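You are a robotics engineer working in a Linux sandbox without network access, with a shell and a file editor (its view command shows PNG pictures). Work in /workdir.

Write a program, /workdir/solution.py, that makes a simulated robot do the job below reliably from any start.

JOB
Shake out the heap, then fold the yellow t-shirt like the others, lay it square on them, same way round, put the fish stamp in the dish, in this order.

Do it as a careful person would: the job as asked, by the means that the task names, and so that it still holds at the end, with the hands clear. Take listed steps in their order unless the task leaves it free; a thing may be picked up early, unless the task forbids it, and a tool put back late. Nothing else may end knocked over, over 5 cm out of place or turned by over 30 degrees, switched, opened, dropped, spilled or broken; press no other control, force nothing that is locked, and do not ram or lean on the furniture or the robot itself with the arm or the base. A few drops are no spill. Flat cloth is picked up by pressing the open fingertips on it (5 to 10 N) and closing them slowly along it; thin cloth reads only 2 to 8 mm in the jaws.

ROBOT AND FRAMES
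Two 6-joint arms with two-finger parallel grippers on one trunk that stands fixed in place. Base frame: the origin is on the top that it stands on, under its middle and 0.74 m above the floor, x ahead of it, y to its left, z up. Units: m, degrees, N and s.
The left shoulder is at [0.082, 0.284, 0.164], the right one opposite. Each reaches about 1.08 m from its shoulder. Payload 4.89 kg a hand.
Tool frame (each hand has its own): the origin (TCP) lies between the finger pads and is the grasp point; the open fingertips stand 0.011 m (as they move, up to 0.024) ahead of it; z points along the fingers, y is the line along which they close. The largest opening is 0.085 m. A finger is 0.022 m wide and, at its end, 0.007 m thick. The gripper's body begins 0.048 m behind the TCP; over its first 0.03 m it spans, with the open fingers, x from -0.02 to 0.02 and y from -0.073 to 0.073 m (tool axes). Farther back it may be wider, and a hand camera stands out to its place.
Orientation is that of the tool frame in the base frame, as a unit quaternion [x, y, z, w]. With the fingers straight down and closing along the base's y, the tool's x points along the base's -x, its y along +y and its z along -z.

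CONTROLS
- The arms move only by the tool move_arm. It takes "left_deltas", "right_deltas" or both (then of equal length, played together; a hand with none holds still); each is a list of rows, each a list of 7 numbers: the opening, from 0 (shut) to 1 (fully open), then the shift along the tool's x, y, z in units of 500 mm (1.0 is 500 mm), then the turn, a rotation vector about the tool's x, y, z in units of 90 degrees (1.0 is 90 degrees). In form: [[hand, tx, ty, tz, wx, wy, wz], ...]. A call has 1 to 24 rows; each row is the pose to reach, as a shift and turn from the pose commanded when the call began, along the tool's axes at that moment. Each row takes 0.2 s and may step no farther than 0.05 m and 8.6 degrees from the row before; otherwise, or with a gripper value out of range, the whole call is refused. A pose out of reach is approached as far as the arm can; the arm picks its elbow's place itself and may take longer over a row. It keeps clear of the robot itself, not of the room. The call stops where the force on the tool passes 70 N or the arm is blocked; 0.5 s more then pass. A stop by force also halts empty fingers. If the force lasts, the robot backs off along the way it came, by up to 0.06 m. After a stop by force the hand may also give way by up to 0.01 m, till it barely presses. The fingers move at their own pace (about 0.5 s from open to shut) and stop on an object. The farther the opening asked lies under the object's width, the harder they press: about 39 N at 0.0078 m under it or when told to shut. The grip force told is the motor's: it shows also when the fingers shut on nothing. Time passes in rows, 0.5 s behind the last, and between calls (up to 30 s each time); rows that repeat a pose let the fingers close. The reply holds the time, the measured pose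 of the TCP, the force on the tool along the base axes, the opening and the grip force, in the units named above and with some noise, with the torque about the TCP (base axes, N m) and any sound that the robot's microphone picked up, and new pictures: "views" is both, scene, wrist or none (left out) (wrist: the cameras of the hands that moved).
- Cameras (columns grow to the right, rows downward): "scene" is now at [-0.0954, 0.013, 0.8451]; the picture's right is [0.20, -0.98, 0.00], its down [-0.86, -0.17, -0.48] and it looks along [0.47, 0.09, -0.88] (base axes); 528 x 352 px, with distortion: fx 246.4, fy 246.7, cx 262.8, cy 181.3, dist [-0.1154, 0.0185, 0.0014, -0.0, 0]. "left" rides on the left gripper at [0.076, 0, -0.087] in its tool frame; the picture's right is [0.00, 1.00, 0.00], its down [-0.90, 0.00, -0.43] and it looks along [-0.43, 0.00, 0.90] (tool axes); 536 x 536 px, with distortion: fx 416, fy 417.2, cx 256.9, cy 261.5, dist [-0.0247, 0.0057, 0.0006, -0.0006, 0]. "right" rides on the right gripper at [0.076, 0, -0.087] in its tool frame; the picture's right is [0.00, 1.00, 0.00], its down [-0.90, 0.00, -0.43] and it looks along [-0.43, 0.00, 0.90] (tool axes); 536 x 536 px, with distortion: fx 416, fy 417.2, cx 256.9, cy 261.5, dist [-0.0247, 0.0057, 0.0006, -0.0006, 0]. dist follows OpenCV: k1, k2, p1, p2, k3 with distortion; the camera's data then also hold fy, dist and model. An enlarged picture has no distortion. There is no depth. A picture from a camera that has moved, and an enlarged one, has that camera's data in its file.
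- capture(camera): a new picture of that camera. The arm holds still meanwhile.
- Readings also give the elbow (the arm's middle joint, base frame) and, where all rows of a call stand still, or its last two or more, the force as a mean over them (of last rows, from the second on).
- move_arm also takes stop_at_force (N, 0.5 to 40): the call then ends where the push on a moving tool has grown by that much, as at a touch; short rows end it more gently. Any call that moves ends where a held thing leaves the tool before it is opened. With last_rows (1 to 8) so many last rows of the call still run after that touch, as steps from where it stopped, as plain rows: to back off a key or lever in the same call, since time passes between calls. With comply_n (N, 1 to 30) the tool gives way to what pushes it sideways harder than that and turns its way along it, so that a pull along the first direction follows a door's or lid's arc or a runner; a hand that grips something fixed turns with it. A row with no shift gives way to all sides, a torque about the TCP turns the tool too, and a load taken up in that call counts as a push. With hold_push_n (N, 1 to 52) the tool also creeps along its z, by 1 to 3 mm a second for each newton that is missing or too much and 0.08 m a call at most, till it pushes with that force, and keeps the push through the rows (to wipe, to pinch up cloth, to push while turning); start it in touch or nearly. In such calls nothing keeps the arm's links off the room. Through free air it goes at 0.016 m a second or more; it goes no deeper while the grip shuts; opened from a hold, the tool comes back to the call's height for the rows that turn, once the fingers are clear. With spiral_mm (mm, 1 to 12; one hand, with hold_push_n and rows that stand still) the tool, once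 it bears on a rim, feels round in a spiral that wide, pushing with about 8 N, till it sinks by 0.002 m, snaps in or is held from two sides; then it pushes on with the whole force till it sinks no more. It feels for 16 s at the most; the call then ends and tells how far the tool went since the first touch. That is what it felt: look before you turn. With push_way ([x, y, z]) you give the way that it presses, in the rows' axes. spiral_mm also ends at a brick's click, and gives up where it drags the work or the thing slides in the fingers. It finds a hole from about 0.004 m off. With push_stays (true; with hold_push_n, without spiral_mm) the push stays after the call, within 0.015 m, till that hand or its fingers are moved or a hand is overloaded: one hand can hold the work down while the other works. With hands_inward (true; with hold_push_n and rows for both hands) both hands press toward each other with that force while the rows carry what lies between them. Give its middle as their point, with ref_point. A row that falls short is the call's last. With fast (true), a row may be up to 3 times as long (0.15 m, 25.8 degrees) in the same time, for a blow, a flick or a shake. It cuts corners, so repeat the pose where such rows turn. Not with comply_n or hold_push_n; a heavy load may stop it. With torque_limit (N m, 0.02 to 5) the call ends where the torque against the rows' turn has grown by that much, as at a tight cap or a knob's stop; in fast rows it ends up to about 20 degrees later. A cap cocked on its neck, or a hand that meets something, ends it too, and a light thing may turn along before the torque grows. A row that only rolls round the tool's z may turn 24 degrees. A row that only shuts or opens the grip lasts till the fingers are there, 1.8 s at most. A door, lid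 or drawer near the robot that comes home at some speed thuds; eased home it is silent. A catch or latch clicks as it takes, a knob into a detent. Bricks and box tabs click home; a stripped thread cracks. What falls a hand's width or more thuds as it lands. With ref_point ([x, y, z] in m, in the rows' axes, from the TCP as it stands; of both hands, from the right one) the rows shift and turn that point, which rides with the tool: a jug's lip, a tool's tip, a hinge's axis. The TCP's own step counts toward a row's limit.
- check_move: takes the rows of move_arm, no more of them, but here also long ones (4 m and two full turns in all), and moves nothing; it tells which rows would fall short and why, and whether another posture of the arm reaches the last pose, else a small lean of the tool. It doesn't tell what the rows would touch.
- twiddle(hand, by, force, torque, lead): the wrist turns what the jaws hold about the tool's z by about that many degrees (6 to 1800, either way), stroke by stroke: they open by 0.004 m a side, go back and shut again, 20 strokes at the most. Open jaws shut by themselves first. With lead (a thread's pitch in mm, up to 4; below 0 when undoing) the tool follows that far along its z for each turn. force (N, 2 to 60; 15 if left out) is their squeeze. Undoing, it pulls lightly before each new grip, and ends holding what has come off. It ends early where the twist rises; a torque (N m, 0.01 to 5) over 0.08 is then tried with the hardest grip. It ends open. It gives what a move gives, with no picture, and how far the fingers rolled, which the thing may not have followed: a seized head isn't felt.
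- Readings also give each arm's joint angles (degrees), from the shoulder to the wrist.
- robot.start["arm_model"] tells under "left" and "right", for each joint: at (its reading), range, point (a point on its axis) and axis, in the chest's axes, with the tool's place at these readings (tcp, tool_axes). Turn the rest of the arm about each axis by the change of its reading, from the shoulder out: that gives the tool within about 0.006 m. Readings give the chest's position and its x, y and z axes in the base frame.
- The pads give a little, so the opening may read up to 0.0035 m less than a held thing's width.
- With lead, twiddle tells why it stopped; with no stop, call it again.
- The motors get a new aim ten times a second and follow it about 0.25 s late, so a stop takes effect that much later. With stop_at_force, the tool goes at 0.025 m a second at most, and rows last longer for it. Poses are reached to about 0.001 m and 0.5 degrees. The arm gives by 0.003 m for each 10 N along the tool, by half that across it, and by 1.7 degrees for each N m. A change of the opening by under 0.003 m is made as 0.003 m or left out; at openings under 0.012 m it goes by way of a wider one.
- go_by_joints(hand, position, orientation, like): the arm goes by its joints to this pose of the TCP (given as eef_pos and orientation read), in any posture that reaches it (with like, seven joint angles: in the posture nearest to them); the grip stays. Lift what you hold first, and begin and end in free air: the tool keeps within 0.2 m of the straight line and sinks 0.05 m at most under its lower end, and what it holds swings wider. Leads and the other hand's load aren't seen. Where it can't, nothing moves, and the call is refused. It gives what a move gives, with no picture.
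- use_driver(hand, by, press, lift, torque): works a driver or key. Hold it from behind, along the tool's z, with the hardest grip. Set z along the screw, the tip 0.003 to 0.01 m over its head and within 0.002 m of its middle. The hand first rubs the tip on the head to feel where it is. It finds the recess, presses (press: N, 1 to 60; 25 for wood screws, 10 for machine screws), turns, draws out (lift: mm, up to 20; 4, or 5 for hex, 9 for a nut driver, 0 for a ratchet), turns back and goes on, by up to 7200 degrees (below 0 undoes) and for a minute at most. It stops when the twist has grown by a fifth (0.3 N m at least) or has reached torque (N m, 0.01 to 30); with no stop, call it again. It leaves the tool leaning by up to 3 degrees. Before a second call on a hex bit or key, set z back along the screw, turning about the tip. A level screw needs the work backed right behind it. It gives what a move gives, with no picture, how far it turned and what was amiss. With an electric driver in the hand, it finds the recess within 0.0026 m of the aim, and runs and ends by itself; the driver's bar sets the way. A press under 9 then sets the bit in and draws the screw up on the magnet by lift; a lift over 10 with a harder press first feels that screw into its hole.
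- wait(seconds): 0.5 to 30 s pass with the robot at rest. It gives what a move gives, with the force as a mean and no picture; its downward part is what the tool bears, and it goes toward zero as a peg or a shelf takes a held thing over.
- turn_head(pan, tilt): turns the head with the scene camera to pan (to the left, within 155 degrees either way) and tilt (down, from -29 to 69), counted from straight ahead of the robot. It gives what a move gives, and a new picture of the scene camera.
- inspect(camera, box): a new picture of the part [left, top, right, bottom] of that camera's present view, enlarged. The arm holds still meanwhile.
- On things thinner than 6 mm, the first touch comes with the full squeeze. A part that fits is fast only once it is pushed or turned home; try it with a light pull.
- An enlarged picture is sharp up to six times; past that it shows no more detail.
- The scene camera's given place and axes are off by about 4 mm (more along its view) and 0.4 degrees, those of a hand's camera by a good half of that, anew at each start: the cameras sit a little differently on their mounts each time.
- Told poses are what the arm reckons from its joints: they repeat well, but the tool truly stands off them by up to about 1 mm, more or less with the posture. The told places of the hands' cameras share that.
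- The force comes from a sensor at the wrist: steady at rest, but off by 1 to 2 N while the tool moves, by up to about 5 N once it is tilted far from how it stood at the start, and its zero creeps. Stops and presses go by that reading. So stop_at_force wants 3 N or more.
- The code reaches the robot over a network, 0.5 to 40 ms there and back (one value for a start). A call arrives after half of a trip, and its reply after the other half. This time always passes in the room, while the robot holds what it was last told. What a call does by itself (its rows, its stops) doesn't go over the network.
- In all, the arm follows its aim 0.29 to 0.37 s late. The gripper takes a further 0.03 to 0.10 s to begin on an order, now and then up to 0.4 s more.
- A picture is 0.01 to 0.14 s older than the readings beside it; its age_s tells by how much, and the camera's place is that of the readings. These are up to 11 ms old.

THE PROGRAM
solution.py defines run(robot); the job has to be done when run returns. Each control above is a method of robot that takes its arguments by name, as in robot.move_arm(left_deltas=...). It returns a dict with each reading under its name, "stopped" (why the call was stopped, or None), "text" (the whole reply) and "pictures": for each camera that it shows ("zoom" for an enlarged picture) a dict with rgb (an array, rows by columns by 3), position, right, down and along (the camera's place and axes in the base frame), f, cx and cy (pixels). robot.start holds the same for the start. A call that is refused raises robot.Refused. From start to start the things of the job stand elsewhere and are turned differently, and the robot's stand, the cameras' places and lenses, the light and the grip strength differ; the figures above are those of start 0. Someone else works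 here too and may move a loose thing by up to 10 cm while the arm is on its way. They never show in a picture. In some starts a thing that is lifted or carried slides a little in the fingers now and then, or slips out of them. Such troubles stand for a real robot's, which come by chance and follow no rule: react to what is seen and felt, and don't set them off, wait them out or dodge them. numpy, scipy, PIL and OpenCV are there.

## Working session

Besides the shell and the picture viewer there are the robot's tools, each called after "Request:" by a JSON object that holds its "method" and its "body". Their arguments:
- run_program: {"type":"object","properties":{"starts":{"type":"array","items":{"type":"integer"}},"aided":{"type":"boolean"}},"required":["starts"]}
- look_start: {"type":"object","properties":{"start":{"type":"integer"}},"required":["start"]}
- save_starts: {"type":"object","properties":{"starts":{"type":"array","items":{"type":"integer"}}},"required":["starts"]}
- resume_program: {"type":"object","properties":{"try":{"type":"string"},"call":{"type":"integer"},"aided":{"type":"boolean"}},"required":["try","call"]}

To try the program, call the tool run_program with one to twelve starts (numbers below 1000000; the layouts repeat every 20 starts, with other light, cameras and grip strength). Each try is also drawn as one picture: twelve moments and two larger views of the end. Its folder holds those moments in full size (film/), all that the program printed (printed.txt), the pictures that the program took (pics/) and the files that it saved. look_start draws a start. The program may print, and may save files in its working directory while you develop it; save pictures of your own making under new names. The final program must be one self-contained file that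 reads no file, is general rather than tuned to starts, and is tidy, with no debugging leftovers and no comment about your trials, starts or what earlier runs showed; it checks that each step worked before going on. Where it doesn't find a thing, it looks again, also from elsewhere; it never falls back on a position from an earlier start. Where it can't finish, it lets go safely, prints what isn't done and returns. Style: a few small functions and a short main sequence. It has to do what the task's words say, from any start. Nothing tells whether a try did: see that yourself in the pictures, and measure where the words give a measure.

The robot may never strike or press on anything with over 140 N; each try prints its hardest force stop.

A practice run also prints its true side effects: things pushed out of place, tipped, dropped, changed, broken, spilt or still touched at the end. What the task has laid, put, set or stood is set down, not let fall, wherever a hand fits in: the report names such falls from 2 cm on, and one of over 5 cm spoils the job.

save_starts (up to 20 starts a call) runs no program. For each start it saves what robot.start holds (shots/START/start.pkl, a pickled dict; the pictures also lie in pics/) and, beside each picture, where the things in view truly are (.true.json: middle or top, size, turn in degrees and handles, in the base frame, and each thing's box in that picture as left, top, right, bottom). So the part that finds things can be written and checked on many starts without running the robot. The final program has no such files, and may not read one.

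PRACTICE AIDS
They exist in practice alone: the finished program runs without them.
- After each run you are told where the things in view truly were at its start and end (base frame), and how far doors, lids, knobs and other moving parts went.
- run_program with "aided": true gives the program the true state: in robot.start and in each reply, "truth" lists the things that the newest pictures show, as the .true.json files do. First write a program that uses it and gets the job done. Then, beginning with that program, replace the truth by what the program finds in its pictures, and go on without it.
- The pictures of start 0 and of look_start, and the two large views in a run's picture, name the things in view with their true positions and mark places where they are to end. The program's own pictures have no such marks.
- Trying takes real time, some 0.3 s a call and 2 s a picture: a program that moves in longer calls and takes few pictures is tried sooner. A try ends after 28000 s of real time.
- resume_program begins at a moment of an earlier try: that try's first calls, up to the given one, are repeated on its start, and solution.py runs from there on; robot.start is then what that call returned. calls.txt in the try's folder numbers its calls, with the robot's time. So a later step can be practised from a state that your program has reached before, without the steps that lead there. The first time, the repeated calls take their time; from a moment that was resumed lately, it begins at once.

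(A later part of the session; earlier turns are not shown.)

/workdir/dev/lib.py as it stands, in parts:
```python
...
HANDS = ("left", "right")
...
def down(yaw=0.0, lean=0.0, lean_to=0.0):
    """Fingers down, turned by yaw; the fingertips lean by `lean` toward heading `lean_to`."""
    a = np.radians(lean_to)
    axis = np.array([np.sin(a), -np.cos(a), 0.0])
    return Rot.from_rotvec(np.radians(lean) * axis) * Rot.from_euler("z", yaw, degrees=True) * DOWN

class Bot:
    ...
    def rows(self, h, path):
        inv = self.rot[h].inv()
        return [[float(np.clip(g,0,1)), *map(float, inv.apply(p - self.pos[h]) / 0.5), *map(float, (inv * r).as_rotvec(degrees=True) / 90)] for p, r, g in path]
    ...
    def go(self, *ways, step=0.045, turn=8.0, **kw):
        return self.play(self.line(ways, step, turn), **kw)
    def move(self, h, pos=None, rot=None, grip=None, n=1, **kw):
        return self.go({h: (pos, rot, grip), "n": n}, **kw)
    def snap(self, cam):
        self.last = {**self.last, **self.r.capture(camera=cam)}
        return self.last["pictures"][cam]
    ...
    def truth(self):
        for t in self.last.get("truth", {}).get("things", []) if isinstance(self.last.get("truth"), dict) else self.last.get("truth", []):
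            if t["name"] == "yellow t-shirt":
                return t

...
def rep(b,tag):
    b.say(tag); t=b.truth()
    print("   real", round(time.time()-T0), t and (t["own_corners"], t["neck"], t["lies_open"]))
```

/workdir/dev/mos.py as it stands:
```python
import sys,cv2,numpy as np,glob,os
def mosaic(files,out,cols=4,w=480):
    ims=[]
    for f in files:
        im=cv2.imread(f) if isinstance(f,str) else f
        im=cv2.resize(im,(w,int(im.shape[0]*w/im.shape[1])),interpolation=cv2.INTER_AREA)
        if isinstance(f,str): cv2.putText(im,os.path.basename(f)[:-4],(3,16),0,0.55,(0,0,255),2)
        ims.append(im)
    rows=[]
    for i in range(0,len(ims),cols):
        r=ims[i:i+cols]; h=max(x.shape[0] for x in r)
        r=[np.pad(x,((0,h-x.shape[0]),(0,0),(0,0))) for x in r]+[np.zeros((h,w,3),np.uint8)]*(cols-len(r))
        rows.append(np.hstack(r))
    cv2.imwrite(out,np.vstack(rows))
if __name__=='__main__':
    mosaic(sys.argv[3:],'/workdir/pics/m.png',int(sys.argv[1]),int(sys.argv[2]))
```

View /workdir/pics/m.png

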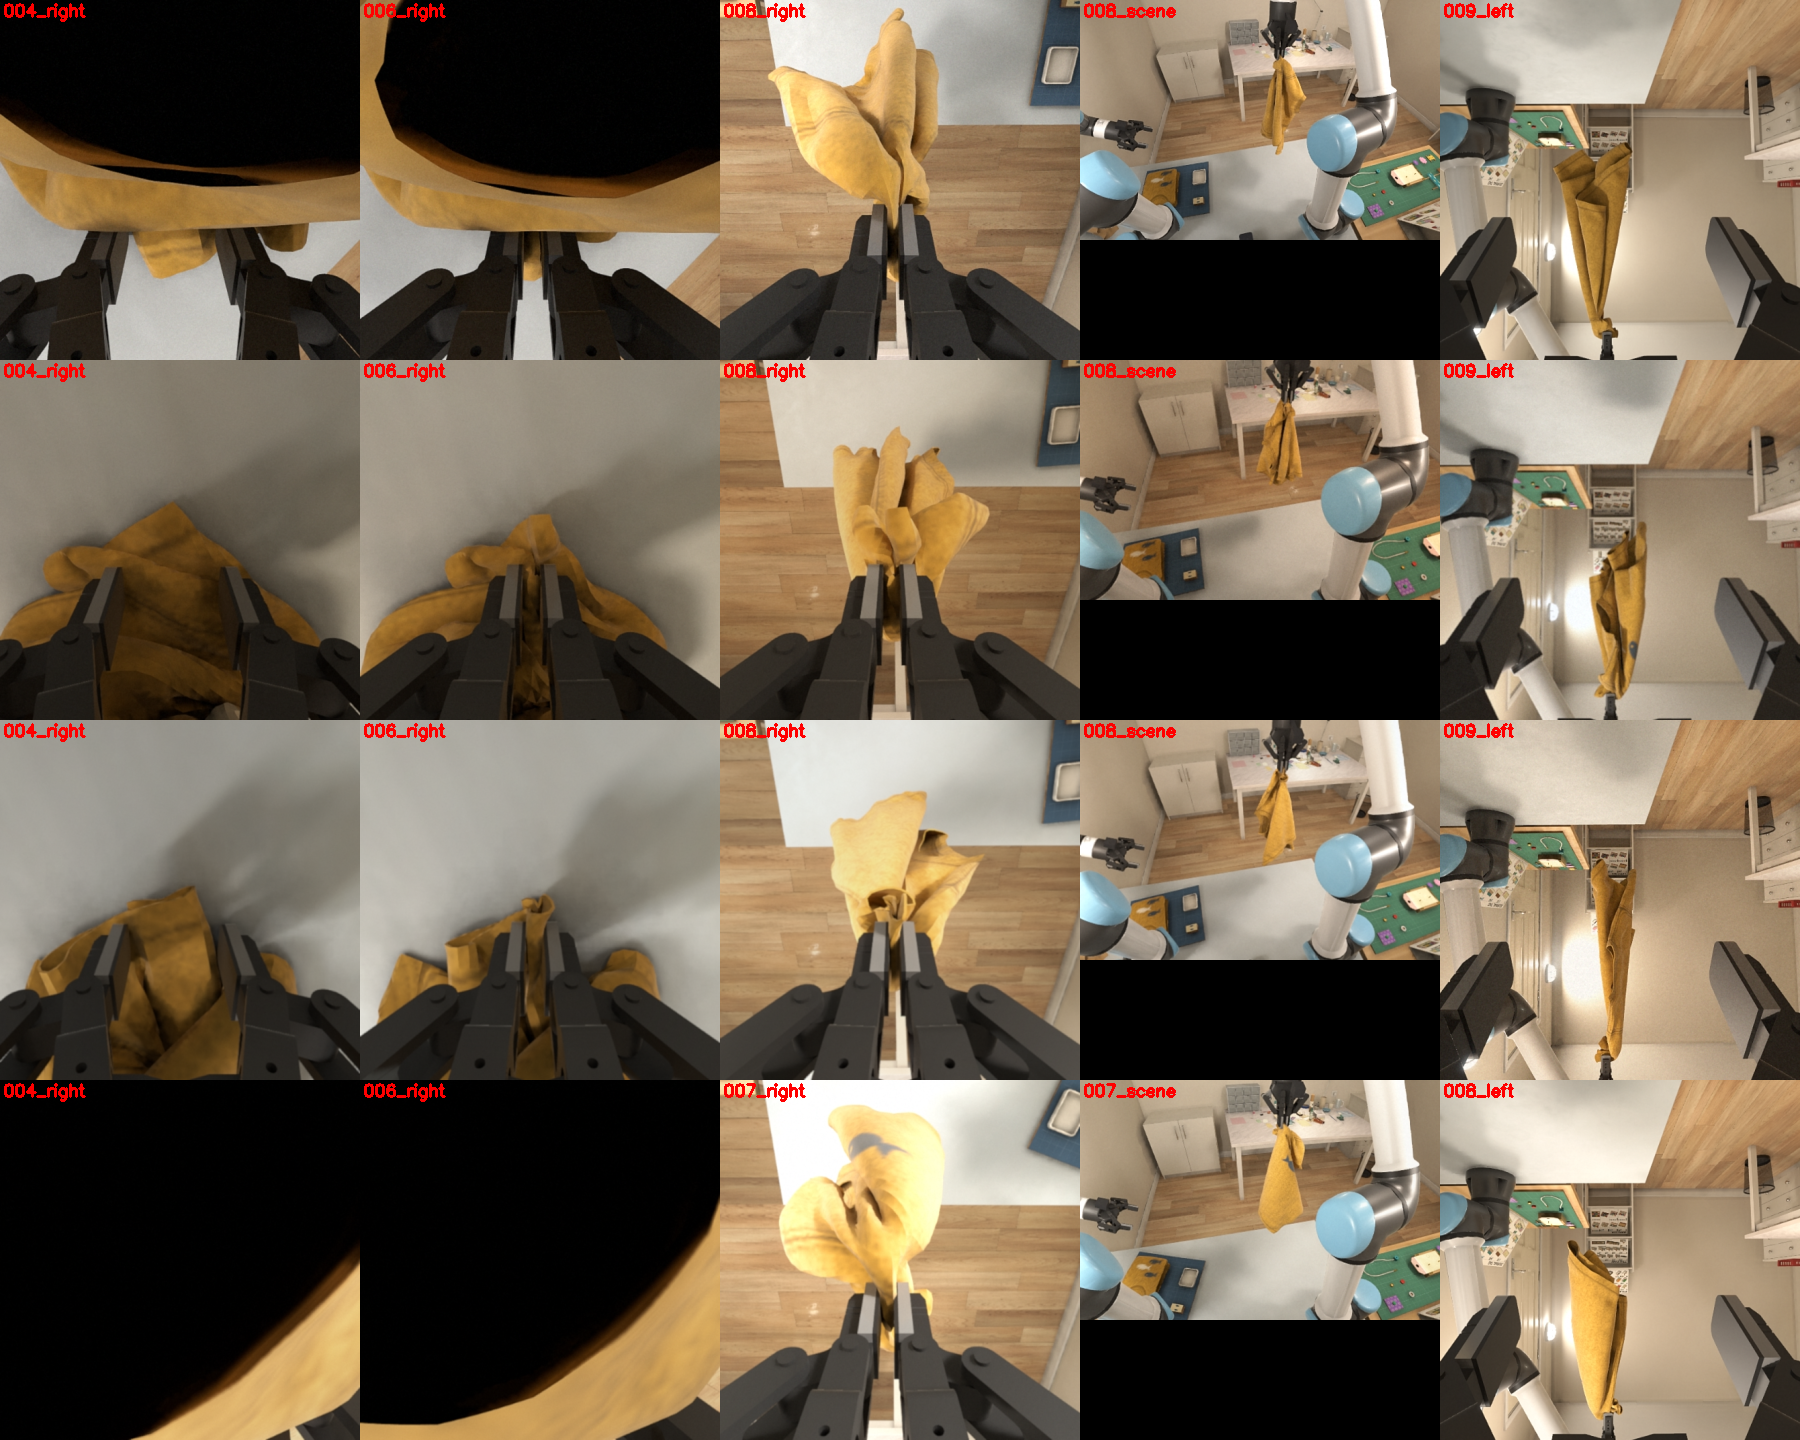

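```bash
cd /workdir; python3 - <<'EOF'
import pickle
keys=[pickle.load(open(f'shots/{i}/start.pkl','rb'))['left_eef_pos'] for i in range(20)]
s=open('/workdir/dev/lib.py').read()
s+=f'''
KEYS=np.array({keys})
def variant(robot):
    return int(np.argmin(np.linalg.norm(KEYS-robot.start["left_eef_pos"],axis=1)))
import builtins
LOG=open("log.txt","w")
def print(*a):
    builtins.print(*a,file=LOG,flush=True)
'''
open('/workdir/dev/lib.py','w').write(s)
EOF
cat > dev/e4.py <<'EOF'
def tip(g):
    return 0.024-0.057+np.sqrt(0.057**2-(g*0.0425-0.0065)**2)
def pinch(b, spots, g0=0.5, press=0.0, n=6, **kw):
    b.go({h:([p[0],p[1],0.15],r,g0) for h,(p,r) in spots.items()})
    ways=[{h:([p[0],p[1],tip(g0)+0.015],r,g0) for h,(p,r) in spots.items()}, {**{h:([p[0],p[1],tip(g0)-press],r,g0) for h,(p,r) in spots.items()},"n":3}]
    for i,g in enumerate(np.linspace(g0,0,n+1)):
        ways.append({h:([p[0]+0.001*(i%2),p[1],tip(g)-press],r,g) for h,(p,r) in spots.items()})
    b.go(*ways, **kw)
def run(robot):
    b = Bot(robot); v=variant(robot)
    t=b.truth(); c=np.array(t["own_corners"]); mid=np.array(t["centre"])
    print(time.time(), v)
    if v==11:
        b.move("right",[0.4,-0.35,0.1])
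        for g in (1,0.8,0.6,0.45,0.3,0.15,0):
            b.move("right",[0.4,-0.35,0.035],grip=g,n=3)
            for d in (0.003,0.001,0,-0.001,-0.003):
                b.move("right",[0.4,-0.35,tip(g)+d],n=2); print(g,round(tip(g)+d,4),b.last["right_eef_pos"],b.last["right_force"],b.last["right_finger_gap"],b.last["clock"])
            b.move("right",[0.4,-0.35,0.035])
        return
    if v==10:
        for h,s in (("left",1),("right",-1)):
            o="right" if h=="left" else "left"
            b.go({h:([0.45,0.1*s,0.25],down(-90*s),None), o:([0.45,-0.6*s,0.4],down(0),None)})
            for z in (0.03,0.5,0.65):
                print(h,z)
                for x in (0.12,0.2,0.28,0.36,0.45,0.55,0.7):
                    line=""
                    for y in np.arange(-0.45,0.56,0.05):
                        r=robot.check_move(**{h+"_deltas":b.rows(h,[(np.array([x,y,z]),down(-90*s),1)])})
                        if z==0.03 and x==0.12 and h=="left" and round(y,2) in (-0.45,-0.1,0,0.3,0.2): print(y,r["text"][:300])
                        line+=f"{len(r['text']):4d}"
                    print(x,line)
        return
    b.last = robot.turn_head(pan=-12, tilt=50)
    ks=sorted((2,3),key=lambda k:-c[k][1]); spots={}
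    for h,k in zip(HANDS,ks):
        p=c[k].copy(); d=(mid-p)[:2]; d/=np.linalg.norm(d); p[:2]+=[0.0,0.005,0.01][v%3]*d
        spots[h]=(p,down(np.degrees(np.arctan2(d[1],d[0]))))
    b.go({h:([p[0],p[1]+(0.08 if h=="left" else -0.08),0.25],r,0.5) for h,(p,r) in spots.items()})
    pinch(b,spots,g0=[0.5,0.35][v%2],views="wrist"); rep(b,"grip")
    b.go({h:(b.pos[h]+[0,0,0.15],None,None) for h in HANDS},{"left":([0.5,0.05,0.5],down(-90),None),"right":([0.5,-0.29,0.5],down(90),None)},views="scene"); rep(b,"lift")
    for w in (0.37,0.39,0.41,0.43):
        b.go({"left":([0.5,-0.12+w/2,0.5],None,None),"right":([0.5,-0.12-w/2,0.5],None,None)}); rep(b,f"w {w}")
        if b.last["right_force"][1]-b.last["left_force"][1]>8: break
    def both(x,z): return {"left":([x,-0.12+w/2,z],None,None),"right":([x,-0.12-w/2,z],None,None)}
    b.snap("scene")
    b.go(*[both(x,z) for x,z in [(0.55,0.6),(0.55,0.6),(0.5,0.48),(0.5,0.48)]*2],step=0.149,fast=True,views="scene"); rep(b,"shake")
    if v<5:
        b.go(both(0.66,0.45),both(0.66,0.12),both(0.5,0.07),both(0.2,0.05),both(0.18,0.03))
    else:
        b.go(both(0.2,0.45),both(0.2,0.38),both(0.55,0.03))
    rep(b,"laid")
    b.go({h:(None,None,0.5) for h in HANDS},{h:(b.pos[h]+[0,0,0.1],None,None) for h in HANDS},{"left":([0.45,0.35,0.3],None,1),"right":([0.35,-0.12,0.55],down(0,25,180),1)},views="both"); rep(b,"end")
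EOF
cat dev/lib.py dev/e4.py > solution.py
```

```text
(no output)
```

Request:
{"method": "run_program", "body": {"starts": [0,1,2,3,4,5,6,7,8,9,10,11], "aided": true}}

```text
start 0: the program crashed; ended at 24 s after 13 calls; force stops 0; side effects: st tee is still touched; picture: runs/005_start0/film.png
truly, at the start (base frame, m): yellow t-shirt middle [0.433, -0.096, 0.032], its own corners (two of the hem, then the upper outer ends) [[0.354, -0.1, 0.001], [0.426, -0.091, 0.001], [0.482, -0.194, 0.001], [0.378, -0.019, 0.001]], the middle of its top edge [0.517, -0.118, 0.005], 21% lying open; fish stamp middle [0.276, 0.21, 0.023], turned 90.0 degrees; dish top [0.416, 0.21, 0.013], turned 90.0 degrees; folded yellow t-shirt middle [0.371, 0.415, 0.04], turned 91.0 degrees; folded yellow t-shirt middle [0.361, 0.411, 0.019], turned 89.0 degrees; dish middle [0.416, 0.21, 0.017], turned 90.0 degrees; shirt board middle [0.366, 0.345, 0.005], turned 90.0 degrees
truly, at the end (base frame, m): yellow t-shirt middle [0.321, -0.094, 0.014], its own corners (two of the hem, then the upper outer ends) [[0.493, 0.067, 0.01], [0.502, -0.243, 0.012], [0.268, -0.333, 0.037], [0.244, 0.095, 0.033]], the middle of its top edge [0.338, -0.104, 0.006], 58% lying open; dish middle [0.416, 0.21, 0.017], turned 90.0 degrees; shirt board middle [0.366, 0.345, 0.005], turned 90.0 degrees; folded yellow t-shirt middle [0.361, 0.411, 0.019], turned 89.0 degrees; folded yellow t-shirt middle [0.371, 0.415, 0.04], turned 91.0 degrees; sticker plate middle [0.03, -0.65, 0.012], turned 90.0 degrees
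Traceback (most recent call last):
  File "solution.py", line 140, in run
    b.go(both(0.66,0.45),both(0.66,0.12),both(0.5,0.07),both(0.2,0.05),both(0.18,0.03))
    ~~~~^^^^^^^^^^^^^^^^^^^^^^^^^^^^^^^^^^^^^^^^^^^^^^^^^^^^^^^^^^^^^^^^^^^^^^^^^^^^^^^
  File "solution.py", line 61, in go
    return self.play(self.line(ways, step, turn), **kw)
           ~~~~~~~~~^^^^^^^^^^^^^^^^^^^^^^^^^^^^^^^^^^^
  File "solution.py", line 31, in play
    self.last = self.r.move_arm(**{h + "_deltas": self.rows(h, p) for h, p in part.items()}, **kw)
                ~~~~~~~~~~~~~~~^^^^^^^^^^^^^^^^^^^^^^^^^^^^^^^^^^^^^^^^^^^^^^^^^^^^^^^^^^^^^^^^^^^
Refused: row 1 steps farther than a row can; nothing moved

start 1: the program crashed; ended at 23 s after 13 calls; force stops 0; side effects: st tee is still touched; picture: runs/005_start1/film.png
truly, at the start (base frame, m): yellow t-shirt middle [0.433, -0.096, 0.032], its own corners (two of the hem, then the upper outer ends) [[0.354, -0.1, 0.001], [0.426, -0.091, 0.001], [0.482, -0.194, 0.001], [0.378, -0.019, 0.001]], the middle of its top edge [0.517, -0.118, 0.005], 21% lying open; fish stamp middle [0.272, 0.213, 0.023], turned 94.0 degrees; dish top [0.412, 0.222, 0.013], turned 94.0 degrees; dish middle [0.412, 0.222, 0.017], turned 94.0 degrees; folded yellow t-shirt middle [0.353, 0.423, 0.04], turned 95.0 degrees; shirt board middle [0.353, 0.354, 0.005], turned 94.0 degrees; folded yellow t-shirt middle [0.341, 0.416, 0.019], turned 93.0 degrees
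truly, at the end (base frame, m): yellow t-shirt middle [0.32, -0.089, 0.013], its own corners (two of the hem, then the upper outer ends) [[0.493, 0.073, 0.008], [0.503, -0.237, 0.011], [0.269, -0.341, 0.035], [0.26, 0.09, 0.012]], the middle of its top edge [0.329, -0.098, 0.006], 60% lying open; dish middle [0.412, 0.222, 0.017], turned 94.0 degrees; shirt board middle [0.353, 0.354, 0.005], turned 94.0 degrees; folded yellow t-shirt middle [0.341, 0.416, 0.019], turned 93.0 degrees; folded yellow t-shirt middle [0.353, 0.423, 0.04], turned 95.0 degrees; sticker plate middle [0.03, -0.65, 0.012], turned 90.0 degrees
Traceback (most recent call last):
  File "solution.py", line 140, in run
    b.go(both(0.66,0.45),both(0.66,0.12),both(0.5,0.07),both(0.2,0.05),both(0.18,0.03))
    ~~~~^^^^^^^^^^^^^^^^^^^^^^^^^^^^^^^^^^^^^^^^^^^^^^^^^^^^^^^^^^^^^^^^^^^^^^^^^^^^^^^
  File "solution.py", line 61, in go
    return self.play(self.line(ways, step, turn), **kw)
           ~~~~~~~~~^^^^^^^^^^^^^^^^^^^^^^^^^^^^^^^^^^^
  File "solution.py", line 31, in play
    self.last = self.r.move_arm(**{h + "_deltas": self.rows(h, p) for h, p in part.items()}, **kw)
                ~~~~~~~~~~~~~~~^^^^^^^^^^^^^^^^^^^^^^^^^^^^^^^^^^^^^^^^^^^^^^^^^^^^^^^^^^^^^^^^^^^
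Refused: row 1 steps farther than a row can; nothing moved

start 2: the program ran to its end; ended at 25 s after 12 calls; force stops 0; side effects: st tee is still touched; picture: runs/005_start2/film.png
truly, at the start (base frame, m): yellow t-shirt middle [0.427, -0.114, 0.032], its own corners (two of the hem, then the upper outer ends) [[0.506, -0.11, 0.001], [0.434, -0.119, 0.001], [0.378, -0.016, 0.001], [0.482, -0.191, 0.001]], the middle of its top edge [0.343, -0.092, 0.005], 20% lying open; fish stamp middle [0.265, 0.221, 0.023], turned 96.0 degrees; dish top [0.404, 0.235, 0.013], turned 96.0 degrees; dish middle [0.404, 0.235, 0.017], turned 96.0 degrees; shirt board middle [0.341, 0.364, 0.005], turned 96.0 degrees
truly, at the end (base frame, m): yellow t-shirt middle [0.325, -0.154, 0.008], its own corners (two of the hem, then the upper outer ends) [[0.533, -0.284, 0.007], [0.483, 0.024, 0.015], [0.252, 0.06, 0.011], [0.261, -0.336, 0.022]], the middle of its top edge [0.342, -0.148, 0.002], 66% lying open; dish middle [0.404, 0.235, 0.017], turned 96.0 degrees; shirt board middle [0.341, 0.364, 0.005], turned 96.0 degrees; folded yellow t-shirt middle [0.327, 0.425, 0.019], turned 94.0 degrees; folded yellow t-shirt middle [0.339, 0.434, 0.04], turned 97.0 degrees; sticker plate middle [0.03, -0.65, 0.012], turned 90.0 degrees

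start 3: the program ran to its end; ended at 26 s after 13 calls; force stops 0; side effects: none; picture: runs/005_start3/film.png
truly, at the start (base frame, m): yellow t-shirt middle [0.427, -0.114, 0.032], its own corners (two of the hem, then the upper outer ends) [[0.506, -0.11, 0.001], [0.434, -0.119, 0.001], [0.378, -0.016, 0.001], [0.482, -0.191, 0.001]], the middle of its top edge [0.343, -0.092, 0.005], 20% lying open; fish stamp middle [0.211, 0.265, 0.023], turned 72.0 degrees; dish top [0.344, 0.221, 0.013], turned 72.0 degrees; dish middle [0.344, 0.221, 0.017], turned 72.0 degrees; folded yellow t-shirt middle [0.365, 0.43, 0.04], turned 73.0 degrees; shirt board middle [0.339, 0.365, 0.005], turned 72.0 degrees; folded yellow t-shirt middle [0.356, 0.428, 0.019], turned 70.0 degrees
truly, at the end (base frame, m): yellow t-shirt middle [0.33, -0.13, 0.007], its own corners (two of the hem, then the upper outer ends) [[0.523, -0.285, 0.014], [0.52, 0.024, 0.014], [0.257, 0.104, 0.008], [0.252, -0.316, 0.009]], the middle of its top edge [0.338, -0.128, 0.002], 69% lying open; fish stamp middle [0.211, 0.265, 0.023], turned 72.0 degrees; dish middle [0.344, 0.221, 0.017], turned 72.0 degrees; shirt board middle [0.339, 0.365, 0.005], turned 72.0 degrees; folded yellow t-shirt middle [0.356, 0.428, 0.019], turned 70.0 degrees; folded yellow t-shirt middle [0.365, 0.43, 0.04], turned 73.0 degrees; green sticky stone middle [0.03, -0.65, 0.019], turned 90.0 degrees; sticker plate middle [0.03, -0.65, 0.012], turned 90.0 degrees

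start 4: the program crashed; ended at 23 s after 13 calls; force stops 0; side effects: st tee is still touched; picture: runs/005_start4/film.png
truly, at the start (base frame, m): yellow t-shirt middle [0.433, -0.096, 0.032], its own corners (two of the hem, then the upper outer ends) [[0.354, -0.1, 0.001], [0.426, -0.091, 0.001], [0.482, -0.194, 0.001], [0.378, -0.019, 0.001]], the middle of its top edge [0.517, -0.118, 0.005], 21% lying open; fish stamp middle [0.25, 0.221, 0.023], turned 88.0 degrees; dish top [0.39, 0.215, 0.013], turned 88.0 degrees; folded yellow t-shirt middle [0.353, 0.422, 0.04], turned 89.0 degrees; folded yellow t-shirt middle [0.343, 0.42, 0.019], turned 86.0 degrees; shirt board middle [0.345, 0.352, 0.005], turned 88.0 degrees; dish middle [0.39, 0.215, 0.017], turned 88.0 degrees
truly, at the end (base frame, m): yellow t-shirt middle [0.317, -0.094, 0.015], its own corners (two of the hem, then the upper outer ends) [[0.49, 0.066, 0.009], [0.494, -0.245, 0.013], [0.268, -0.339, 0.036], [0.241, 0.103, 0.033]], the middle of its top edge [0.33, -0.103, 0.006], 59% lying open; fish stamp middle [0.25, 0.221, 0.023], turned 88.0 degrees; dish middle [0.39, 0.215, 0.017], turned 88.0 degrees; shirt board middle [0.345, 0.352, 0.005], turned 88.0 degrees; folded yellow t-shirt middle [0.343, 0.42, 0.019], turned 86.0 degrees; folded yellow t-shirt middle [0.353, 0.422, 0.04], turned 89.0 degrees; sticker plate middle [0.03, -0.65, 0.012], turned 90.0 degrees
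Traceback (most recent call last):
  File "solution.py", line 140, in run
    b.go(both(0.66,0.45),both(0.66,0.12),both(0.5,0.07),both(0.2,0.05),both(0.18,0.03))
    ~~~~^^^^^^^^^^^^^^^^^^^^^^^^^^^^^^^^^^^^^^^^^^^^^^^^^^^^^^^^^^^^^^^^^^^^^^^^^^^^^^^
  File "solution.py", line 61, in go
    return self.play(self.line(ways, step, turn), **kw)
           ~~~~~~~~~^^^^^^^^^^^^^^^^^^^^^^^^^^^^^^^^^^^
  File "solution.py", line 31, in play
    self.last = self.r.move_arm(**{h + "_deltas": self.rows(h, p) for h, p in part.items()}, **kw)
                ~~~~~~~~~~~~~~~^^^^^^^^^^^^^^^^^^^^^^^^^^^^^^^^^^^^^^^^^^^^^^^^^^^^^^^^^^^^^^^^^^^
Refused: row 1 steps farther than a row can; nothing moved

start 5: the program ran to its end; ended at 26 s after 13 calls; force stops 0; side effects: none; picture: runs/005_start5/film.png
truly, at the start (base frame, m): yellow t-shirt middle [0.433, -0.096, 0.032], its own corners (two of the hem, then the upper outer ends) [[0.354, -0.1, 0.001], [0.426, -0.091, 0.001], [0.482, -0.194, 0.001], [0.378, -0.019, 0.001]], the middle of its top edge [0.517, -0.118, 0.005], 21% lying open; fish stamp middle [0.272, 0.241, 0.023], turned 86.0 degrees; dish top [0.412, 0.231, 0.013], turned 86.0 degrees; folded yellow t-shirt middle [0.381, 0.438, 0.04], turned 87.0 degrees; folded yellow t-shirt middle [0.371, 0.438, 0.019], turned 85.0 degrees; shirt board middle [0.371, 0.369, 0.005], turned 86.0 degrees; dish middle [0.412, 0.231, 0.017], turned 86.0 degrees
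truly, at the end (base frame, m): yellow t-shirt middle [0.281, 0.04, 0.014], its own corners (two of the hem, then the upper outer ends) [[0.173, 0.106, 0.002], [0.21, -0.151, 0.002], [0.325, -0.156, 0.008], [0.327, 0.227, 0.018]], the middle of its top edge [0.309, 0.035, 0.002], 47% lying open; fish stamp middle [0.272, 0.241, 0.023], turned 86.0 degrees; dish top [0.412, 0.231, 0.013], turned 86.0 degrees; folded yellow t-shirt middle [0.381, 0.438, 0.04], turned 87.0 degrees; folded yellow t-shirt middle [0.371, 0.438, 0.019], turned 85.0 degrees; shirt board middle [0.371, 0.369, 0.005], turned 86.0 degrees; dish middle [0.412, 0.231, 0.017], turned 86.0 degrees

start 6: the program ran to its end; ended at 26 s after 13 calls; force stops 0; side effects: none; picture: runs/005_start6/film.png
truly, at the start (base frame, m): yellow t-shirt middle [0.427, -0.114, 0.032], its own corners (two of the hem, then the upper outer ends) [[0.506, -0.11, 0.001], [0.434, -0.119, 0.001], [0.378, -0.016, 0.001], [0.482, -0.191, 0.001]], the middle of its top edge [0.343, -0.092, 0.005], 20% lying open; fish stamp middle [0.261, 0.236, 0.023], turned 83.0 degrees; dish top [0.4, 0.219, 0.013], turned 83.0 degrees; dish middle [0.4, 0.219, 0.017], turned 83.0 degrees; shirt board middle [0.367, 0.359, 0.005], turned 83.0 degrees; folded yellow t-shirt middle [0.381, 0.427, 0.04], turned 84.0 degrees
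truly, at the end (base frame, m): yellow t-shirt middle [0.253, -0.039, 0.015], its own corners (two of the hem, then the upper outer ends) [[0.321, -0.223, 0.007], [0.289, 0.034, 0.001], [0.264, 0.2, 0.022], [0.188, -0.213, 0.015]], the middle of its top edge [0.264, -0.032, 0.003], 37% lying open; fish stamp middle [0.261, 0.236, 0.023], turned 83.0 degrees; dish top [0.4, 0.219, 0.013], turned 83.0 degrees; folded yellow t-shirt middle [0.381, 0.427, 0.04], turned 84.0 degrees; folded yellow t-shirt middle [0.371, 0.43, 0.019], turned 81.0 degrees; shirt board middle [0.367, 0.359, 0.005], turned 83.0 degrees; dish middle [0.4, 0.219, 0.017], turned 83.0 degrees

start 7: the program ran to its end; ended at 27 s after 13 calls; force stops 0; side effects: none; picture: runs/005_start7/film.png
truly, at the start (base frame, m): yellow t-shirt middle [0.427, -0.114, 0.032], its own corners (two of the hem, then the upper outer ends) [[0.506, -0.11, 0.001], [0.434, -0.119, 0.001], [0.378, -0.016, 0.001], [0.482, -0.191, 0.001]], the middle of its top edge [0.343, -0.092, 0.005], 20% lying open; fish stamp middle [0.266, 0.211, 0.023], turned 95.0 degrees; dish top [0.405, 0.223, 0.013], turned 95.0 degrees; dish middle [0.405, 0.223, 0.017], turned 95.0 degrees; shirt board middle [0.344, 0.354, 0.005], turned 95.0 degrees
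truly, at the end (base frame, m): yellow t-shirt middle [0.269, -0.317, 0.027], its own corners (two of the hem, then the upper outer ends) [[0.277, -0.389, 0.002], [0.301, -0.348, 0.001], [0.246, -0.257, 0.001], [0.249, -0.368, 0.01]], the middle of its top edge [0.266, -0.354, 0.015], 21% lying open; fish stamp middle [0.266, 0.211, 0.023], turned 95.0 degrees; dish top [0.405, 0.223, 0.013], turned 95.0 degrees; folded yellow t-shirt middle [0.343, 0.424, 0.04], turned 96.0 degrees; folded yellow t-shirt middle [0.331, 0.415, 0.019], turned 94.0 degrees; shirt board middle [0.344, 0.354, 0.005], turned 95.0 degrees; dish middle [0.405, 0.223, 0.017], turned 95.0 degrees

start 8: the program ran to its end; ended at 27 s after 13 calls; force stops 0; side effects: none; picture: runs/005_start8/film.png
truly, at the start (base frame, m): yellow t-shirt middle [0.433, -0.096, 0.032], its own corners (two of the hem, then the upper outer ends) [[0.354, -0.1, 0.001], [0.426, -0.091, 0.001], [0.482, -0.194, 0.001], [0.378, -0.019, 0.001]], the middle of its top edge [0.517, -0.118, 0.005], 21% lying open; fish stamp middle [0.308, 0.229, 0.023], turned 89.0 degrees; dish top [0.448, 0.227, 0.013], turned 89.0 degrees; folded yellow t-shirt middle [0.406, 0.432, 0.04], turned 90.0 degrees; folded yellow t-shirt middle [0.396, 0.429, 0.019], turned 88.0 degrees; dish middle [0.448, 0.227, 0.017], turned 89.0 degrees; shirt board middle [0.4, 0.363, 0.005], turned 89.0 degrees
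truly, at the end (base frame, m): yellow t-shirt middle [0.268, -0.314, 0.034], its own corners (two of the hem, then the upper outer ends) [[0.293, -0.327, 0.001], [0.35, -0.36, 0.002], [0.162, -0.341, 0.005], [0.274, -0.303, 0.001]], the middle of its top edge [0.293, -0.22, 0.008], 18% lying open; fish stamp middle [0.308, 0.229, 0.023], turned 89.0 degrees; dish top [0.448, 0.227, 0.013], turned 89.0 degrees; folded yellow t-shirt middle [0.406, 0.432, 0.04], turned 90.0 degrees; folded yellow t-shirt middle [0.396, 0.429, 0.019], turned 88.0 degrees; shirt board middle [0.4, 0.363, 0.005], turned 89.0 degrees; dish middle [0.448, 0.227, 0.017], turned 89.0 degrees

start 9: the program ran to its end; ended at 26 s after 13 calls; force stops 0; side effects: none; picture: runs/005_start9/film.png
truly, at the start (base frame, m): yellow t-shirt middle [0.427, -0.114, 0.032], its own corners (two of the hem, then the upper outer ends) [[0.506, -0.11, 0.001], [0.434, -0.119, 0.001], [0.378, -0.016, 0.001], [0.482, -0.191, 0.001]], the middle of its top edge [0.343, -0.092, 0.005], 20% lying open; fish stamp middle [0.265, 0.252, 0.023], turned 82.0 degrees; dish top [0.404, 0.232, 0.013], turned 82.0 degrees; dish middle [0.404, 0.232, 0.017], turned 82.0 degrees; shirt board middle [0.373, 0.373, 0.005], turned 82.0 degrees; folded yellow t-shirt middle [0.388, 0.441, 0.04], turned 83.0 degrees; folded yellow t-shirt middle [0.378, 0.445, 0.019], turned 81.0 degrees
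truly, at the end (base frame, m): yellow t-shirt middle [0.239, -0.245, 0.016], its own corners (two of the hem, then the upper outer ends) [[0.327, -0.324, 0.002], [0.299, -0.07, 0.002], [0.21, -0.042, 0.009], [0.219, -0.426, 0.002]], the middle of its top edge [0.232, -0.245, 0.002], 36% lying open; fish stamp middle [0.265, 0.252, 0.023], turned 82.0 degrees; dish top [0.404, 0.232, 0.013], turned 82.0 degrees; folded yellow t-shirt middle [0.388, 0.441, 0.04], turned 83.0 degrees; folded yellow t-shirt middle [0.378, 0.445, 0.019], turned 81.0 degrees; shirt board middle [0.373, 0.373, 0.005], turned 82.0 degrees; dish middle [0.404, 0.232, 0.017], turned 82.0 degrees

start 10: the program ran to its end; ended at 37 s after 884 calls; force stops 0; side effects: none; picture: runs/005_start10/film.png
truly, at the start (base frame, m): yellow t-shirt middle [0.433, -0.096, 0.032], its own corners (two of the hem, then the upper outer ends) [[0.354, -0.1, 0.001], [0.426, -0.091, 0.001], [0.482, -0.194, 0.001], [0.378, -0.019, 0.001]], the middle of its top edge [0.517, -0.118, 0.005], 21% lying open; fish stamp middle [0.267, 0.206, 0.023], turned 91.0 degrees; dish top [0.407, 0.209, 0.013], turned 91.0 degrees; dish middle [0.407, 0.209, 0.017], turned 91.0 degrees; folded yellow t-shirt middle [0.358, 0.413, 0.04], turned 93.0 degrees; shirt board middle [0.354, 0.343, 0.005], turned 91.0 degrees; folded yellow t-shirt middle [0.347, 0.408, 0.019], turned 90.0 degrees
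truly, at the end (base frame, m): yellow t-shirt middle [0.433, -0.096, 0.032], its own corners (two of the hem, then the upper outer ends) [[0.354, -0.1, 0.001], [0.426, -0.091, 0.001], [0.482, -0.194, 0.001], [0.378, -0.019, 0.001]], the middle of its top edge [0.517, -0.118, 0.005], 21% lying open; fish stamp middle [0.267, 0.206, 0.023], turned 91.0 degrees; dish top [0.407, 0.209, 0.013], turned 91.0 degrees; dish middle [0.407, 0.209, 0.017], turned 91.0 degrees; folded yellow t-shirt middle [0.358, 0.413, 0.04], turned 93.0 degrees; folded yellow t-shirt middle [0.347, 0.408, 0.019], turned 90.0 degrees

start 11: the program ran to its end; ended at 58 s after 50 calls; force stops 0; side effects: none; picture: runs/005_start11/film.png
truly, at the start (base frame, m): yellow t-shirt middle [0.433, -0.096, 0.032], its own corners (two of the hem, then the upper outer ends) [[0.354, -0.1, 0.001], [0.426, -0.091, 0.001], [0.482, -0.194, 0.001], [0.378, -0.019, 0.001]], the middle of its top edge [0.517, -0.118, 0.005], 21% lying open; fish stamp middle [0.265, 0.202, 0.023], turned 93.0 degrees; dish top [0.405, 0.209, 0.013], turned 93.0 degrees; dish middle [0.405, 0.209, 0.017], turned 93.0 degrees; folded yellow t-shirt middle [0.35, 0.411, 0.04], turned 94.0 degrees; shirt board middle [0.348, 0.342, 0.005], turned 93.0 degrees; folded yellow t-shirt middle [0.338, 0.405, 0.019], turned 92.0 degrees
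truly, at the end (base frame, m): yellow t-shirt middle [0.433, -0.096, 0.032], its own corners (two of the hem, then the upper outer ends) [[0.354, -0.1, 0.001], [0.426, -0.091, 0.001], [0.482, -0.194, 0.001], [0.378, -0.019, 0.001]], the middle of its top edge [0.517, -0.118, 0.005], 21% lying open; fish stamp middle [0.265, 0.202, 0.023], turned 93.0 degrees; dish top [0.405, 0.209, 0.013], turned 93.0 degrees; dish middle [0.405, 0.209, 0.017], turned 93.0 degrees; folded yellow t-shirt middle [0.35, 0.411, 0.04], turned 94.0 degrees; shirt board middle [0.348, 0.342, 0.005], turned 93.0 degrees; folded yellow t-shirt middle [0.338, 0.405, 0.019], turned 92.0 degrees
```

```bash
cd /workdir; ls runs/005_start0; for i in 0 1 2 3 4 5 6 7 8 9; do head -1 runs/005_start$i/log.txt; tail -1 runs/005_start$i/log.txt; done; cat runs/005_start0/log.txt runs/005_start10/log.txt runs/005_start11/log.txt
```

```text
calls.txt
film
film.png
log.txt
pics
printed.txt
solution.py
1798076701.7282932 0
left_grasp_force
1798076662.6692219 1
left_grasp_for
1798076662.2158525 2
   real 311 ([[0.533, -0.284, 0.007], [0.483, 0.024, 0.015], [0.252, 0.06, 0.011], [0.261, -0.336, 0.022]], [0.342, -0.148, 0.002], 0.66)
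1798076696.3897035 3
   real 265 ([[0.523, -0.285, 0.014], [0.52, 0.024, 0.014], [0.257, 0.104, 0.008], [0.252, -0.316, 0.009]], [0.338, -0.128, 0.002], 0.69)
1798076661.4832335 4
left_grasp_
1798076696.4394996 5
   real 312 ([[0.173, 0.106, 0.002], [0.21, -0.151, 0.002], [0.325, -0.156, 0.008], [0.327, 0.227, 0.018]], [0.309, 0.035, 0.002], 0.47)
1798076700.2772028 6
   real 258 ([[0.321, -0.223, 0.007], [0.289, 0.034, 0.001], [0.264, 0.2, 0.022], [0.188, -0.213, 0.015]], [0.264, -0.032, 0.003], 0.37)
1798076661.4891806 7
   real 257 ([[0.277, -0.389, 0.002], [0.301, -0.348, 0.001], [0.246, -0.257, 0.001], [0.249, -0.368, 0.01]], [0.266, -0.354, 0.015], 0.21)
1798076699.4766839 8
   real 265 ([[0.293, -0.327, 0.001], [0.35, -0.36, 0.002], [0.162, -0.341, 0.005], [0.274, -0.303, 0.001]], [0.293, -0.22, 0.008], 0.18)
1798076661.8304276 9
   real 259 ([[0.327, -0.324, 0.002], [0.299, -0.07, 0.002], [0.21, -0.042, 0.009], [0.219, -0.426, 0.002]], [0.232, -0.245, 0.002], 0.36)
1798076701.7282932 0
grip t 10.4 | l [0.3787, -0.0199, 0.0282] F[-1.4, -1.3, 13.0] gap 0.0068 5.1 | r [0.4838, -0.1937, 0.0264] F[1.4, -0.8, 7.0] gap 0.0059 4.5
   real 61 ([[0.354, -0.099, 0.001], [0.426, -0.092, 0.001], [0.483, -0.193, 0.009], [0.379, -0.02, 0.008]], [0.518, -0.119, 0.005], 0.19)
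lift t 13.5 | l [0.4994, 0.0511, 0.4994] F[-0.2, -0.1, -0.5] gap 0.004 38.6 | r [0.4992, -0.2895, 0.5002] F[0.1, 0.3, -0.5] gap 0.004 39.2
   real 141 ([[0.493, 0.046, 0.202], [0.479, -0.242, 0.207], [0.499, -0.288, 0.483], [0.499, 0.05, 0.48]], [0.532, -0.119, 0.351], 0.17)
w 0.37 t 14.4 | l [0.5, 0.0651, 0.4998] F[0.2, -0.3, -0.4] gap 0.004 38.6 | r [0.4998, -0.3045, 0.4999] F[0.1, 0.7, -0.6] gap 0.004 38.9
   real 150 ([[0.488, 0.052, 0.202], [0.489, -0.245, 0.207], [0.5, -0.303, 0.482], [0.5, 0.064, 0.48]], [0.512, -0.114, 0.357], 0.16)
w 0.39 t 15.3 | l [0.4996, 0.0749, 0.4996] F[-0.2, -0.9, -0.5] gap 0.004 39.2 | r [0.4994, -0.3142, 0.4997] F[-0.4, 0.6, -0.8] gap 0.004 38.6
   real 158 ([[0.486, 0.049, 0.203], [0.493, -0.248, 0.208], [0.499, -0.313, 0.482], [0.5, 0.074, 0.48]], [0.508, -0.111, 0.364], 0.15)
w 0.41 t 16.2 | l [0.4998, 0.0853, 0.5001] F[0.3, -0.7, -0.4] gap 0.004 38.8 | r [0.5002, -0.3247, 0.5003] F[-0.1, 0.8, -0.6] gap 0.004 39.1
   real 167 ([[0.486, 0.045, 0.206], [0.49, -0.25, 0.211], [0.5, -0.323, 0.483], [0.5, 0.084, 0.48]], [0.507, -0.107, 0.371], 0.14)
w 0.43 t 17.1 | l [0.4999, 0.0949, 0.4997] F[0.4, -2.5, -0.3] gap 0.004 38.4 | r [0.4997, -0.3344, 0.5001] F[-0.2, 2.3, -0.2] gap 0.004 39.0
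   real 175 ([[0.487, 0.04, 0.21], [0.489, -0.249, 0.219], [0.5, -0.333, 0.482], [0.5, 0.094, 0.48]], [0.504, -0.106, 0.379], 0.14)
short right 0.1303788709875952 [ 0.5   -0.335  0.48 ] [0.5505, -0.3344, 0.6002] clock: 18.8
left_eef_pos: [0.546, 0.0956, 0.5916]
left_orientation: [0.706, 0.708, -0.001, 0.001]
left_force: [0.4, -2.3, -0.3]
left_ft_torque: [-0.02, 0.05, 0.06]
left_finger_gap: 0.004
left_grasp_fo
short left 0.12071006586030848 [0.5   0.095 0.48 ] [0.546, 0.0956, 0.5916] clock: 18.8
left_eef_pos: [0.546, 0.0956, 0.5916]
left_orientation: [0.706, 0.708, -0.001, 0.001]
left_force: [0.4, -2.3, -0.3]
left_ft_torque: [-0.02, 0.05, 0.06]
left_finger_gap: 0.004
left_grasp_fo
shake t 18.8 | l [0.546, 0.0956, 0.5916] F[0.4, -2.3, -0.3] gap 0.004 38.9 | r [0.5505, -0.3344, 0.6002] F[-0.2, 2.4, -0.9] gap 0.004 38.6
   real 194 ([[0.527, 0.035, 0.304], [0.532, -0.253, 0.318], [0.55, -0.333, 0.583], [0.546, 0.094, 0.572]], [0.554, -0.108, 0.475], 0.15)
short right 0.06780921766249776 [ 0.2   -0.335  0.05 ] [0.2677, -0.3344, 0.0538] clock: 24.1
left_eef_pos: [0.244, 0.0969, 0.0524]
left_orientation: [0.706, 0.708, 0.0, 0.002]
left_force: [0.8, -2.3, -0.5]
left_ft_torque: [-0.02, 0.07, 0.06]
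left_finger_gap: 0.004
left_grasp_force
short left 0.04410634874935805 [0.2   0.095 0.05 ] [0.244, 0.0969, 0.0524] clock: 24.1
left_eef_pos: [0.244, 0.0969, 0.0524]
left_orientation: [0.706, 0.708, 0.0, 0.002]
left_force: [0.8, -2.3, -0.5]
left_ft_torque: [-0.02, 0.07, 0.06]
left_finger_gap: 0.004
left_grasp_force
1798076663.540261 10
left 0.03
-0.45 left hand would fall short: row 1 (row 1: the arm would meet the other arm; short by 0.281 m and 0.0 degrees; no clear posture reaches the last pose from here)
-0.10000000000000009 every row is in reach
-1.1102230246251565e-16 every row is in reach
0.1999999999999999 left hand would fall short: row 1 (row 1: the arm would meet the robot's body; short by 0.021 m and 0.0 degrees; no clear posture reaches the last pose from here; it does with the tool turned by [0.0, 15.0, 0.0] degrees about the base axes)
0.29999999999999977 left hand would fall short: row 1 (row 1: the arm would meet the robot's body; short by 0.096 m and 0.0 degrees; no clear posture reaches the last pose from here; it does with the tool turned by [30.0, 0.0, 0.0] degrees about the base axes)
0.12  159 159 159 158 159 238  21  21  21  21  21  21  21 240 241 240 162 162 162 161 241
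0.2  158 159 159 159 239 237  21  21  21  21  21  21  21  21 240 240 240 162 162 241 241
0.28  239 239 237 237  21  21  21  21  21  21  21  21  21  21  21  21 240 240 240 240  21
0.36   21  21  21  21  21  21  21  21  21  21  21  21  21  21  21  21  21  21  21  21  21
0.45  249  21  21  21  21  21  21  21  21  21  21  21  21  21  21  21  21  21  21  21  21
0.55  168 249  21  21  21  21  21  21  21  21  21  21  21  21  21  21  21  21  21  21  21
0.7  168 167 168 249 247  21  21  21  21  21  21  21  21  21  21  21  21  21  21  21  21
left 0.5
0.12  159 159 159 159 159 159 240  21  21  21  21  21  21  21  21  21 250 251 240 246 168
0.2  168 159 159 159 159 159  21  21  21  21  21  21  21  21  21  21  21  21  21  21 168
0.28  168 168 168 247 247  21  21  21  21  21  21  21  21  21  21  21  21  21  21  21  21
0.36  168 168 168 249 249  21  21  21  21  21  21  21  21  21  21  21  21  21  21  21  21
0.45  168 168 168 168 249 249  21  21  21  21  21  21  21  21  21  21  21  21  21  21  21
0.55  168 168 167 168 168 249 249 247  21  21  21  21  21  21  21  21  21  21  21  21  21
0.7  168 168 167 168 168 168 168 166 249 247 247 247  21  21  21  21  21  21  21  21  21
left 0.65
0.12  159 159 159 159 159 247 249 248  21  21  21  21  21  21  21  21 251 251 251 246 168
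0.2  168 168 168 168 168 168 249 249  21  21  21  21  21  21  21  21  21  21  21  21 168
0.28  168 168 168 168 167 168 249 249 249  21  21  21  21  21  21  21  21  21  21  21  21
0.36  166 168 168 168 168 168 168 249 249 247  21  21  21  21  21  21  21  21  21  21  21
0.45  168 168 168 168 168 168 168 168 249 249 247 247  21  21  21  21  21  21  21  21  21
0.55  168 168 168 168 168 168 168 167 168 168 249 247 247 247 247 248  21  21  21  21 247
0.7  168 168 168 168 168 167 168 168 168 168 168 168 168 168 168 166 168 168 168 168 168
right 0.03
0.12  163 163 163 242 242 242  21  21  21  21  21  21  21 239 159 160 160 160 159 160 160
0.2  163 163 243 244 242  21  21  21  21  21  21  21  21 238 239 160 160 160 160 160 160
0.28  244 244 242  21  21  21  21  21  21  21  21  21  21  21  21 238 240 239 239 169 169
0.36   21  21  21  21  21  21  21  21  21  21  21  21  21  21  21  21  21  21  21 247 169
0.45   21  21  21  21  21  21  21  21  21  21  21  21  21  21  21  21  21  21 247 169 169
0.55   21  21  21  21  21  21  21  21  21  21  21  21  21  21  21  21  21 247 169 169 169
0.7   21  21  21  21  21  21  21  21  21  21  21  21  21  21 248 249 169 168 169 169 169
right 0.5
0.12  243 253 252  21  21  21  21  21  21  21  21  21 239 160 160 160 160 160 160 160 169
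0.2   21  21  21  21  21  21  21  21  21  21  21  21  21 160 160 160 160 160 169 169 169
0.28   21  21  21  21  21  21  21  21  21  21  21  21  21  21 248 247 169 169 169 168 169
0.36   21  21  21  21  21  21  21  21  21  21  21  21  21  21 247 247 169 169 169 169 168
0.45   21  21  21  21  21  21  21  21  21  21  21  21  21 247 247 169 169 169 169 169 168
0.55   21  21  21  21  21  21  21  21  21  21  21 248 247 249 169 169 168 169 169 169 169
0.7   21  21  21  21  21  21  21 248 248 248 249 167 169 169 169 169 168 169 169 168 169
right 0.65
0.12  254 253 253  21  21  21  21  21  21  21  21 247 247 247 160 160 160 160 160 160 160
0.2   21  21  21  21  21  21  21  21  21  21  21 247 246 169 169 169 169 169 169 169 169
0.28   21  21  21  21  21  21  21  21  21  21 247 247 247 169 169 169 169 169 169 169 169
0.36   21  21  21  21  21  21  21  21  21 248 247 247 169 169 169 169 169 169 167 169 169
0.45   21  21  21  21  21  21  21 248 248 247 249 169 169 169 169 169 169 169 169 169 169
0.55   21  21  21 248 248 248 248 248 249 169 169 168 169 169 169 169 169 168 169 169 169
0.7  169 169 169 169 169 169 169 169 169 169 169 169 169 168 169 169 169 169 169 169 169
1798076699.4738655 11
1 0.0142 [0.4, -0.3498, 0.0142] [0.7, 0.1, 0.7] 0.0851 4.8
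1 0.0122 [0.4, -0.3499, 0.012] [0.9, 0.2, 0.2] 0.0851 5.9
1 0.0112 [0.4, -0.3496, 0.0111] [0.8, 0.1, 0.1] 0.0851 7.0
1 0.0102 [0.4001, -0.3496, 0.0108] [0.7, 0.1, 2.3] 0.0851 8.1
1 0.0082 [0.4001, -0.3496, 0.0107] [-0.3, 0.1, 6.1] 0.0855 9.2
0.8 0.0199 [0.3997, -0.3497, 0.0201] [0.5, 0.1, 0.6] 0.0681 12.8
0.8 0.0179 [0.3997, -0.3497, 0.0179] [0.9, 0.0, 0.5] 0.0681 13.9
0.8 0.0169 [0.3997, -0.3496, 0.0168] [0.7, -0.2, 0.4] 0.0681 15.0
0.8 0.0159 [0.3998, -0.3496, 0.0167] [0.4, 0.0, 3.4] 0.0681 16.1
0.8 0.0139 [0.3998, -0.3497, 0.0165] [-1.5, 0.0, 9.1] 0.0688 17.2
0.6 0.0237 [0.4, -0.3497, 0.0238] [0.5, 0.0, 0.4] 0.0507 20.8
0.6 0.0217 [0.4002, -0.3497, 0.0217] [0.5, 0.2, 0.0] 0.0507 21.9
0.6 0.0207 [0.4003, -0.3497, 0.0205] [0.9, 0.2, 0.8] 0.0507 23.0
0.6 0.0197 [0.4003, -0.3497, 0.0205] [-0.1, 0.4, 3.1] 0.0507 24.1
0.6 0.0177 [0.4003, -0.3498, 0.0204] [-1.7, 0.3, 9.1] 0.0511 25.2
0.45 0.0256 [0.3999, -0.3496, 0.0255] [0.8, 0.5, 0.0] 0.0381 28.6
0.45 0.0236 [0.3995, -0.3497, 0.0236] [0.7, 0.3, 0.1] 0.0381 29.7
0.45 0.0226 [0.3999, -0.3497, 0.023] [0.6, 0.5, 0.7] 0.0381 30.8
0.45 0.0216 [0.3999, -0.3497, 0.0229] [-0.2, 0.4, 3.2] 0.0381 31.9
0.45 0.0196 [0.3999, -0.3497, 0.0229] [-1.8, 0.6, 9.2] 0.0381 33.0
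0.3 0.0267 [0.4004, -0.3495, 0.0265] [0.1, -0.1, 0.2] 0.0259 36.4
0.3 0.0247 [0.4001, -0.3497, 0.0243] [0.4, 0.5, 0.2] 0.0259 37.5
0.3 0.0237 [0.4002, -0.3496, 0.0236] [0.5, 0.6, 1.4] 0.0259 38.6
0.3 0.0227 [0.4002, -0.3496, 0.0236] [-0.2, 0.7, 3.6] 0.0259 39.7
0.3 0.0207 [0.4002, -0.3496, 0.0236] [-1.8, 1.1, 9.6] 0.0259 40.8
0.15 0.027 [0.4001, -0.3496, 0.0271] [0.0, 0.1, -0.2] 0.0129 44.3
0.15 0.025 [0.4001, -0.3496, 0.0247] [0.5, 0.5, 0.2] 0.0129 45.5
0.15 0.024 [0.4002, -0.3496, 0.0242] [0.6, 0.4, 1.6] 0.0129 46.6
0.15 0.023 [0.4002, -0.3496, 0.0242] [0.2, 0.5, 3.7] 0.0129 47.7
0.15 0.021 [0.4002, -0.3496, 0.0242] [-1.5, 0.8, 9.5] 0.0129 48.8
0 0.0266 [0.4001, -0.3498, 0.0267] [0.6, 0.4, 0.2] 0.0 52.5
0 0.0246 [0.4, -0.3498, 0.0247] [0.4, 0.4, 0.4] 0.0 53.6
0 0.0236 [0.4003, -0.3497, 0.0238] [0.2, 0.4, 1.6] 0.0 54.8
0 0.0226 [0.4003, -0.3497, 0.0238] [-0.1, 0.5, 3.5] 0.0 55.9
0 0.0206 [0.4003, -0.3497, 0.0238] [-1.8, 0.9, 9.3] 0.0 57.0
```

```bash
cd /workdir; python3 dev/mos.py 3 600 $(ls runs/005_start3/pics/*.png | tail -n +4 | grep -v "1._left") $(ls runs/005_start2/pics/*right.png | tail -n 1) $(ls runs/005_start0/pics/*scene.png | tail -n 1)
```

```text
(no output)
```

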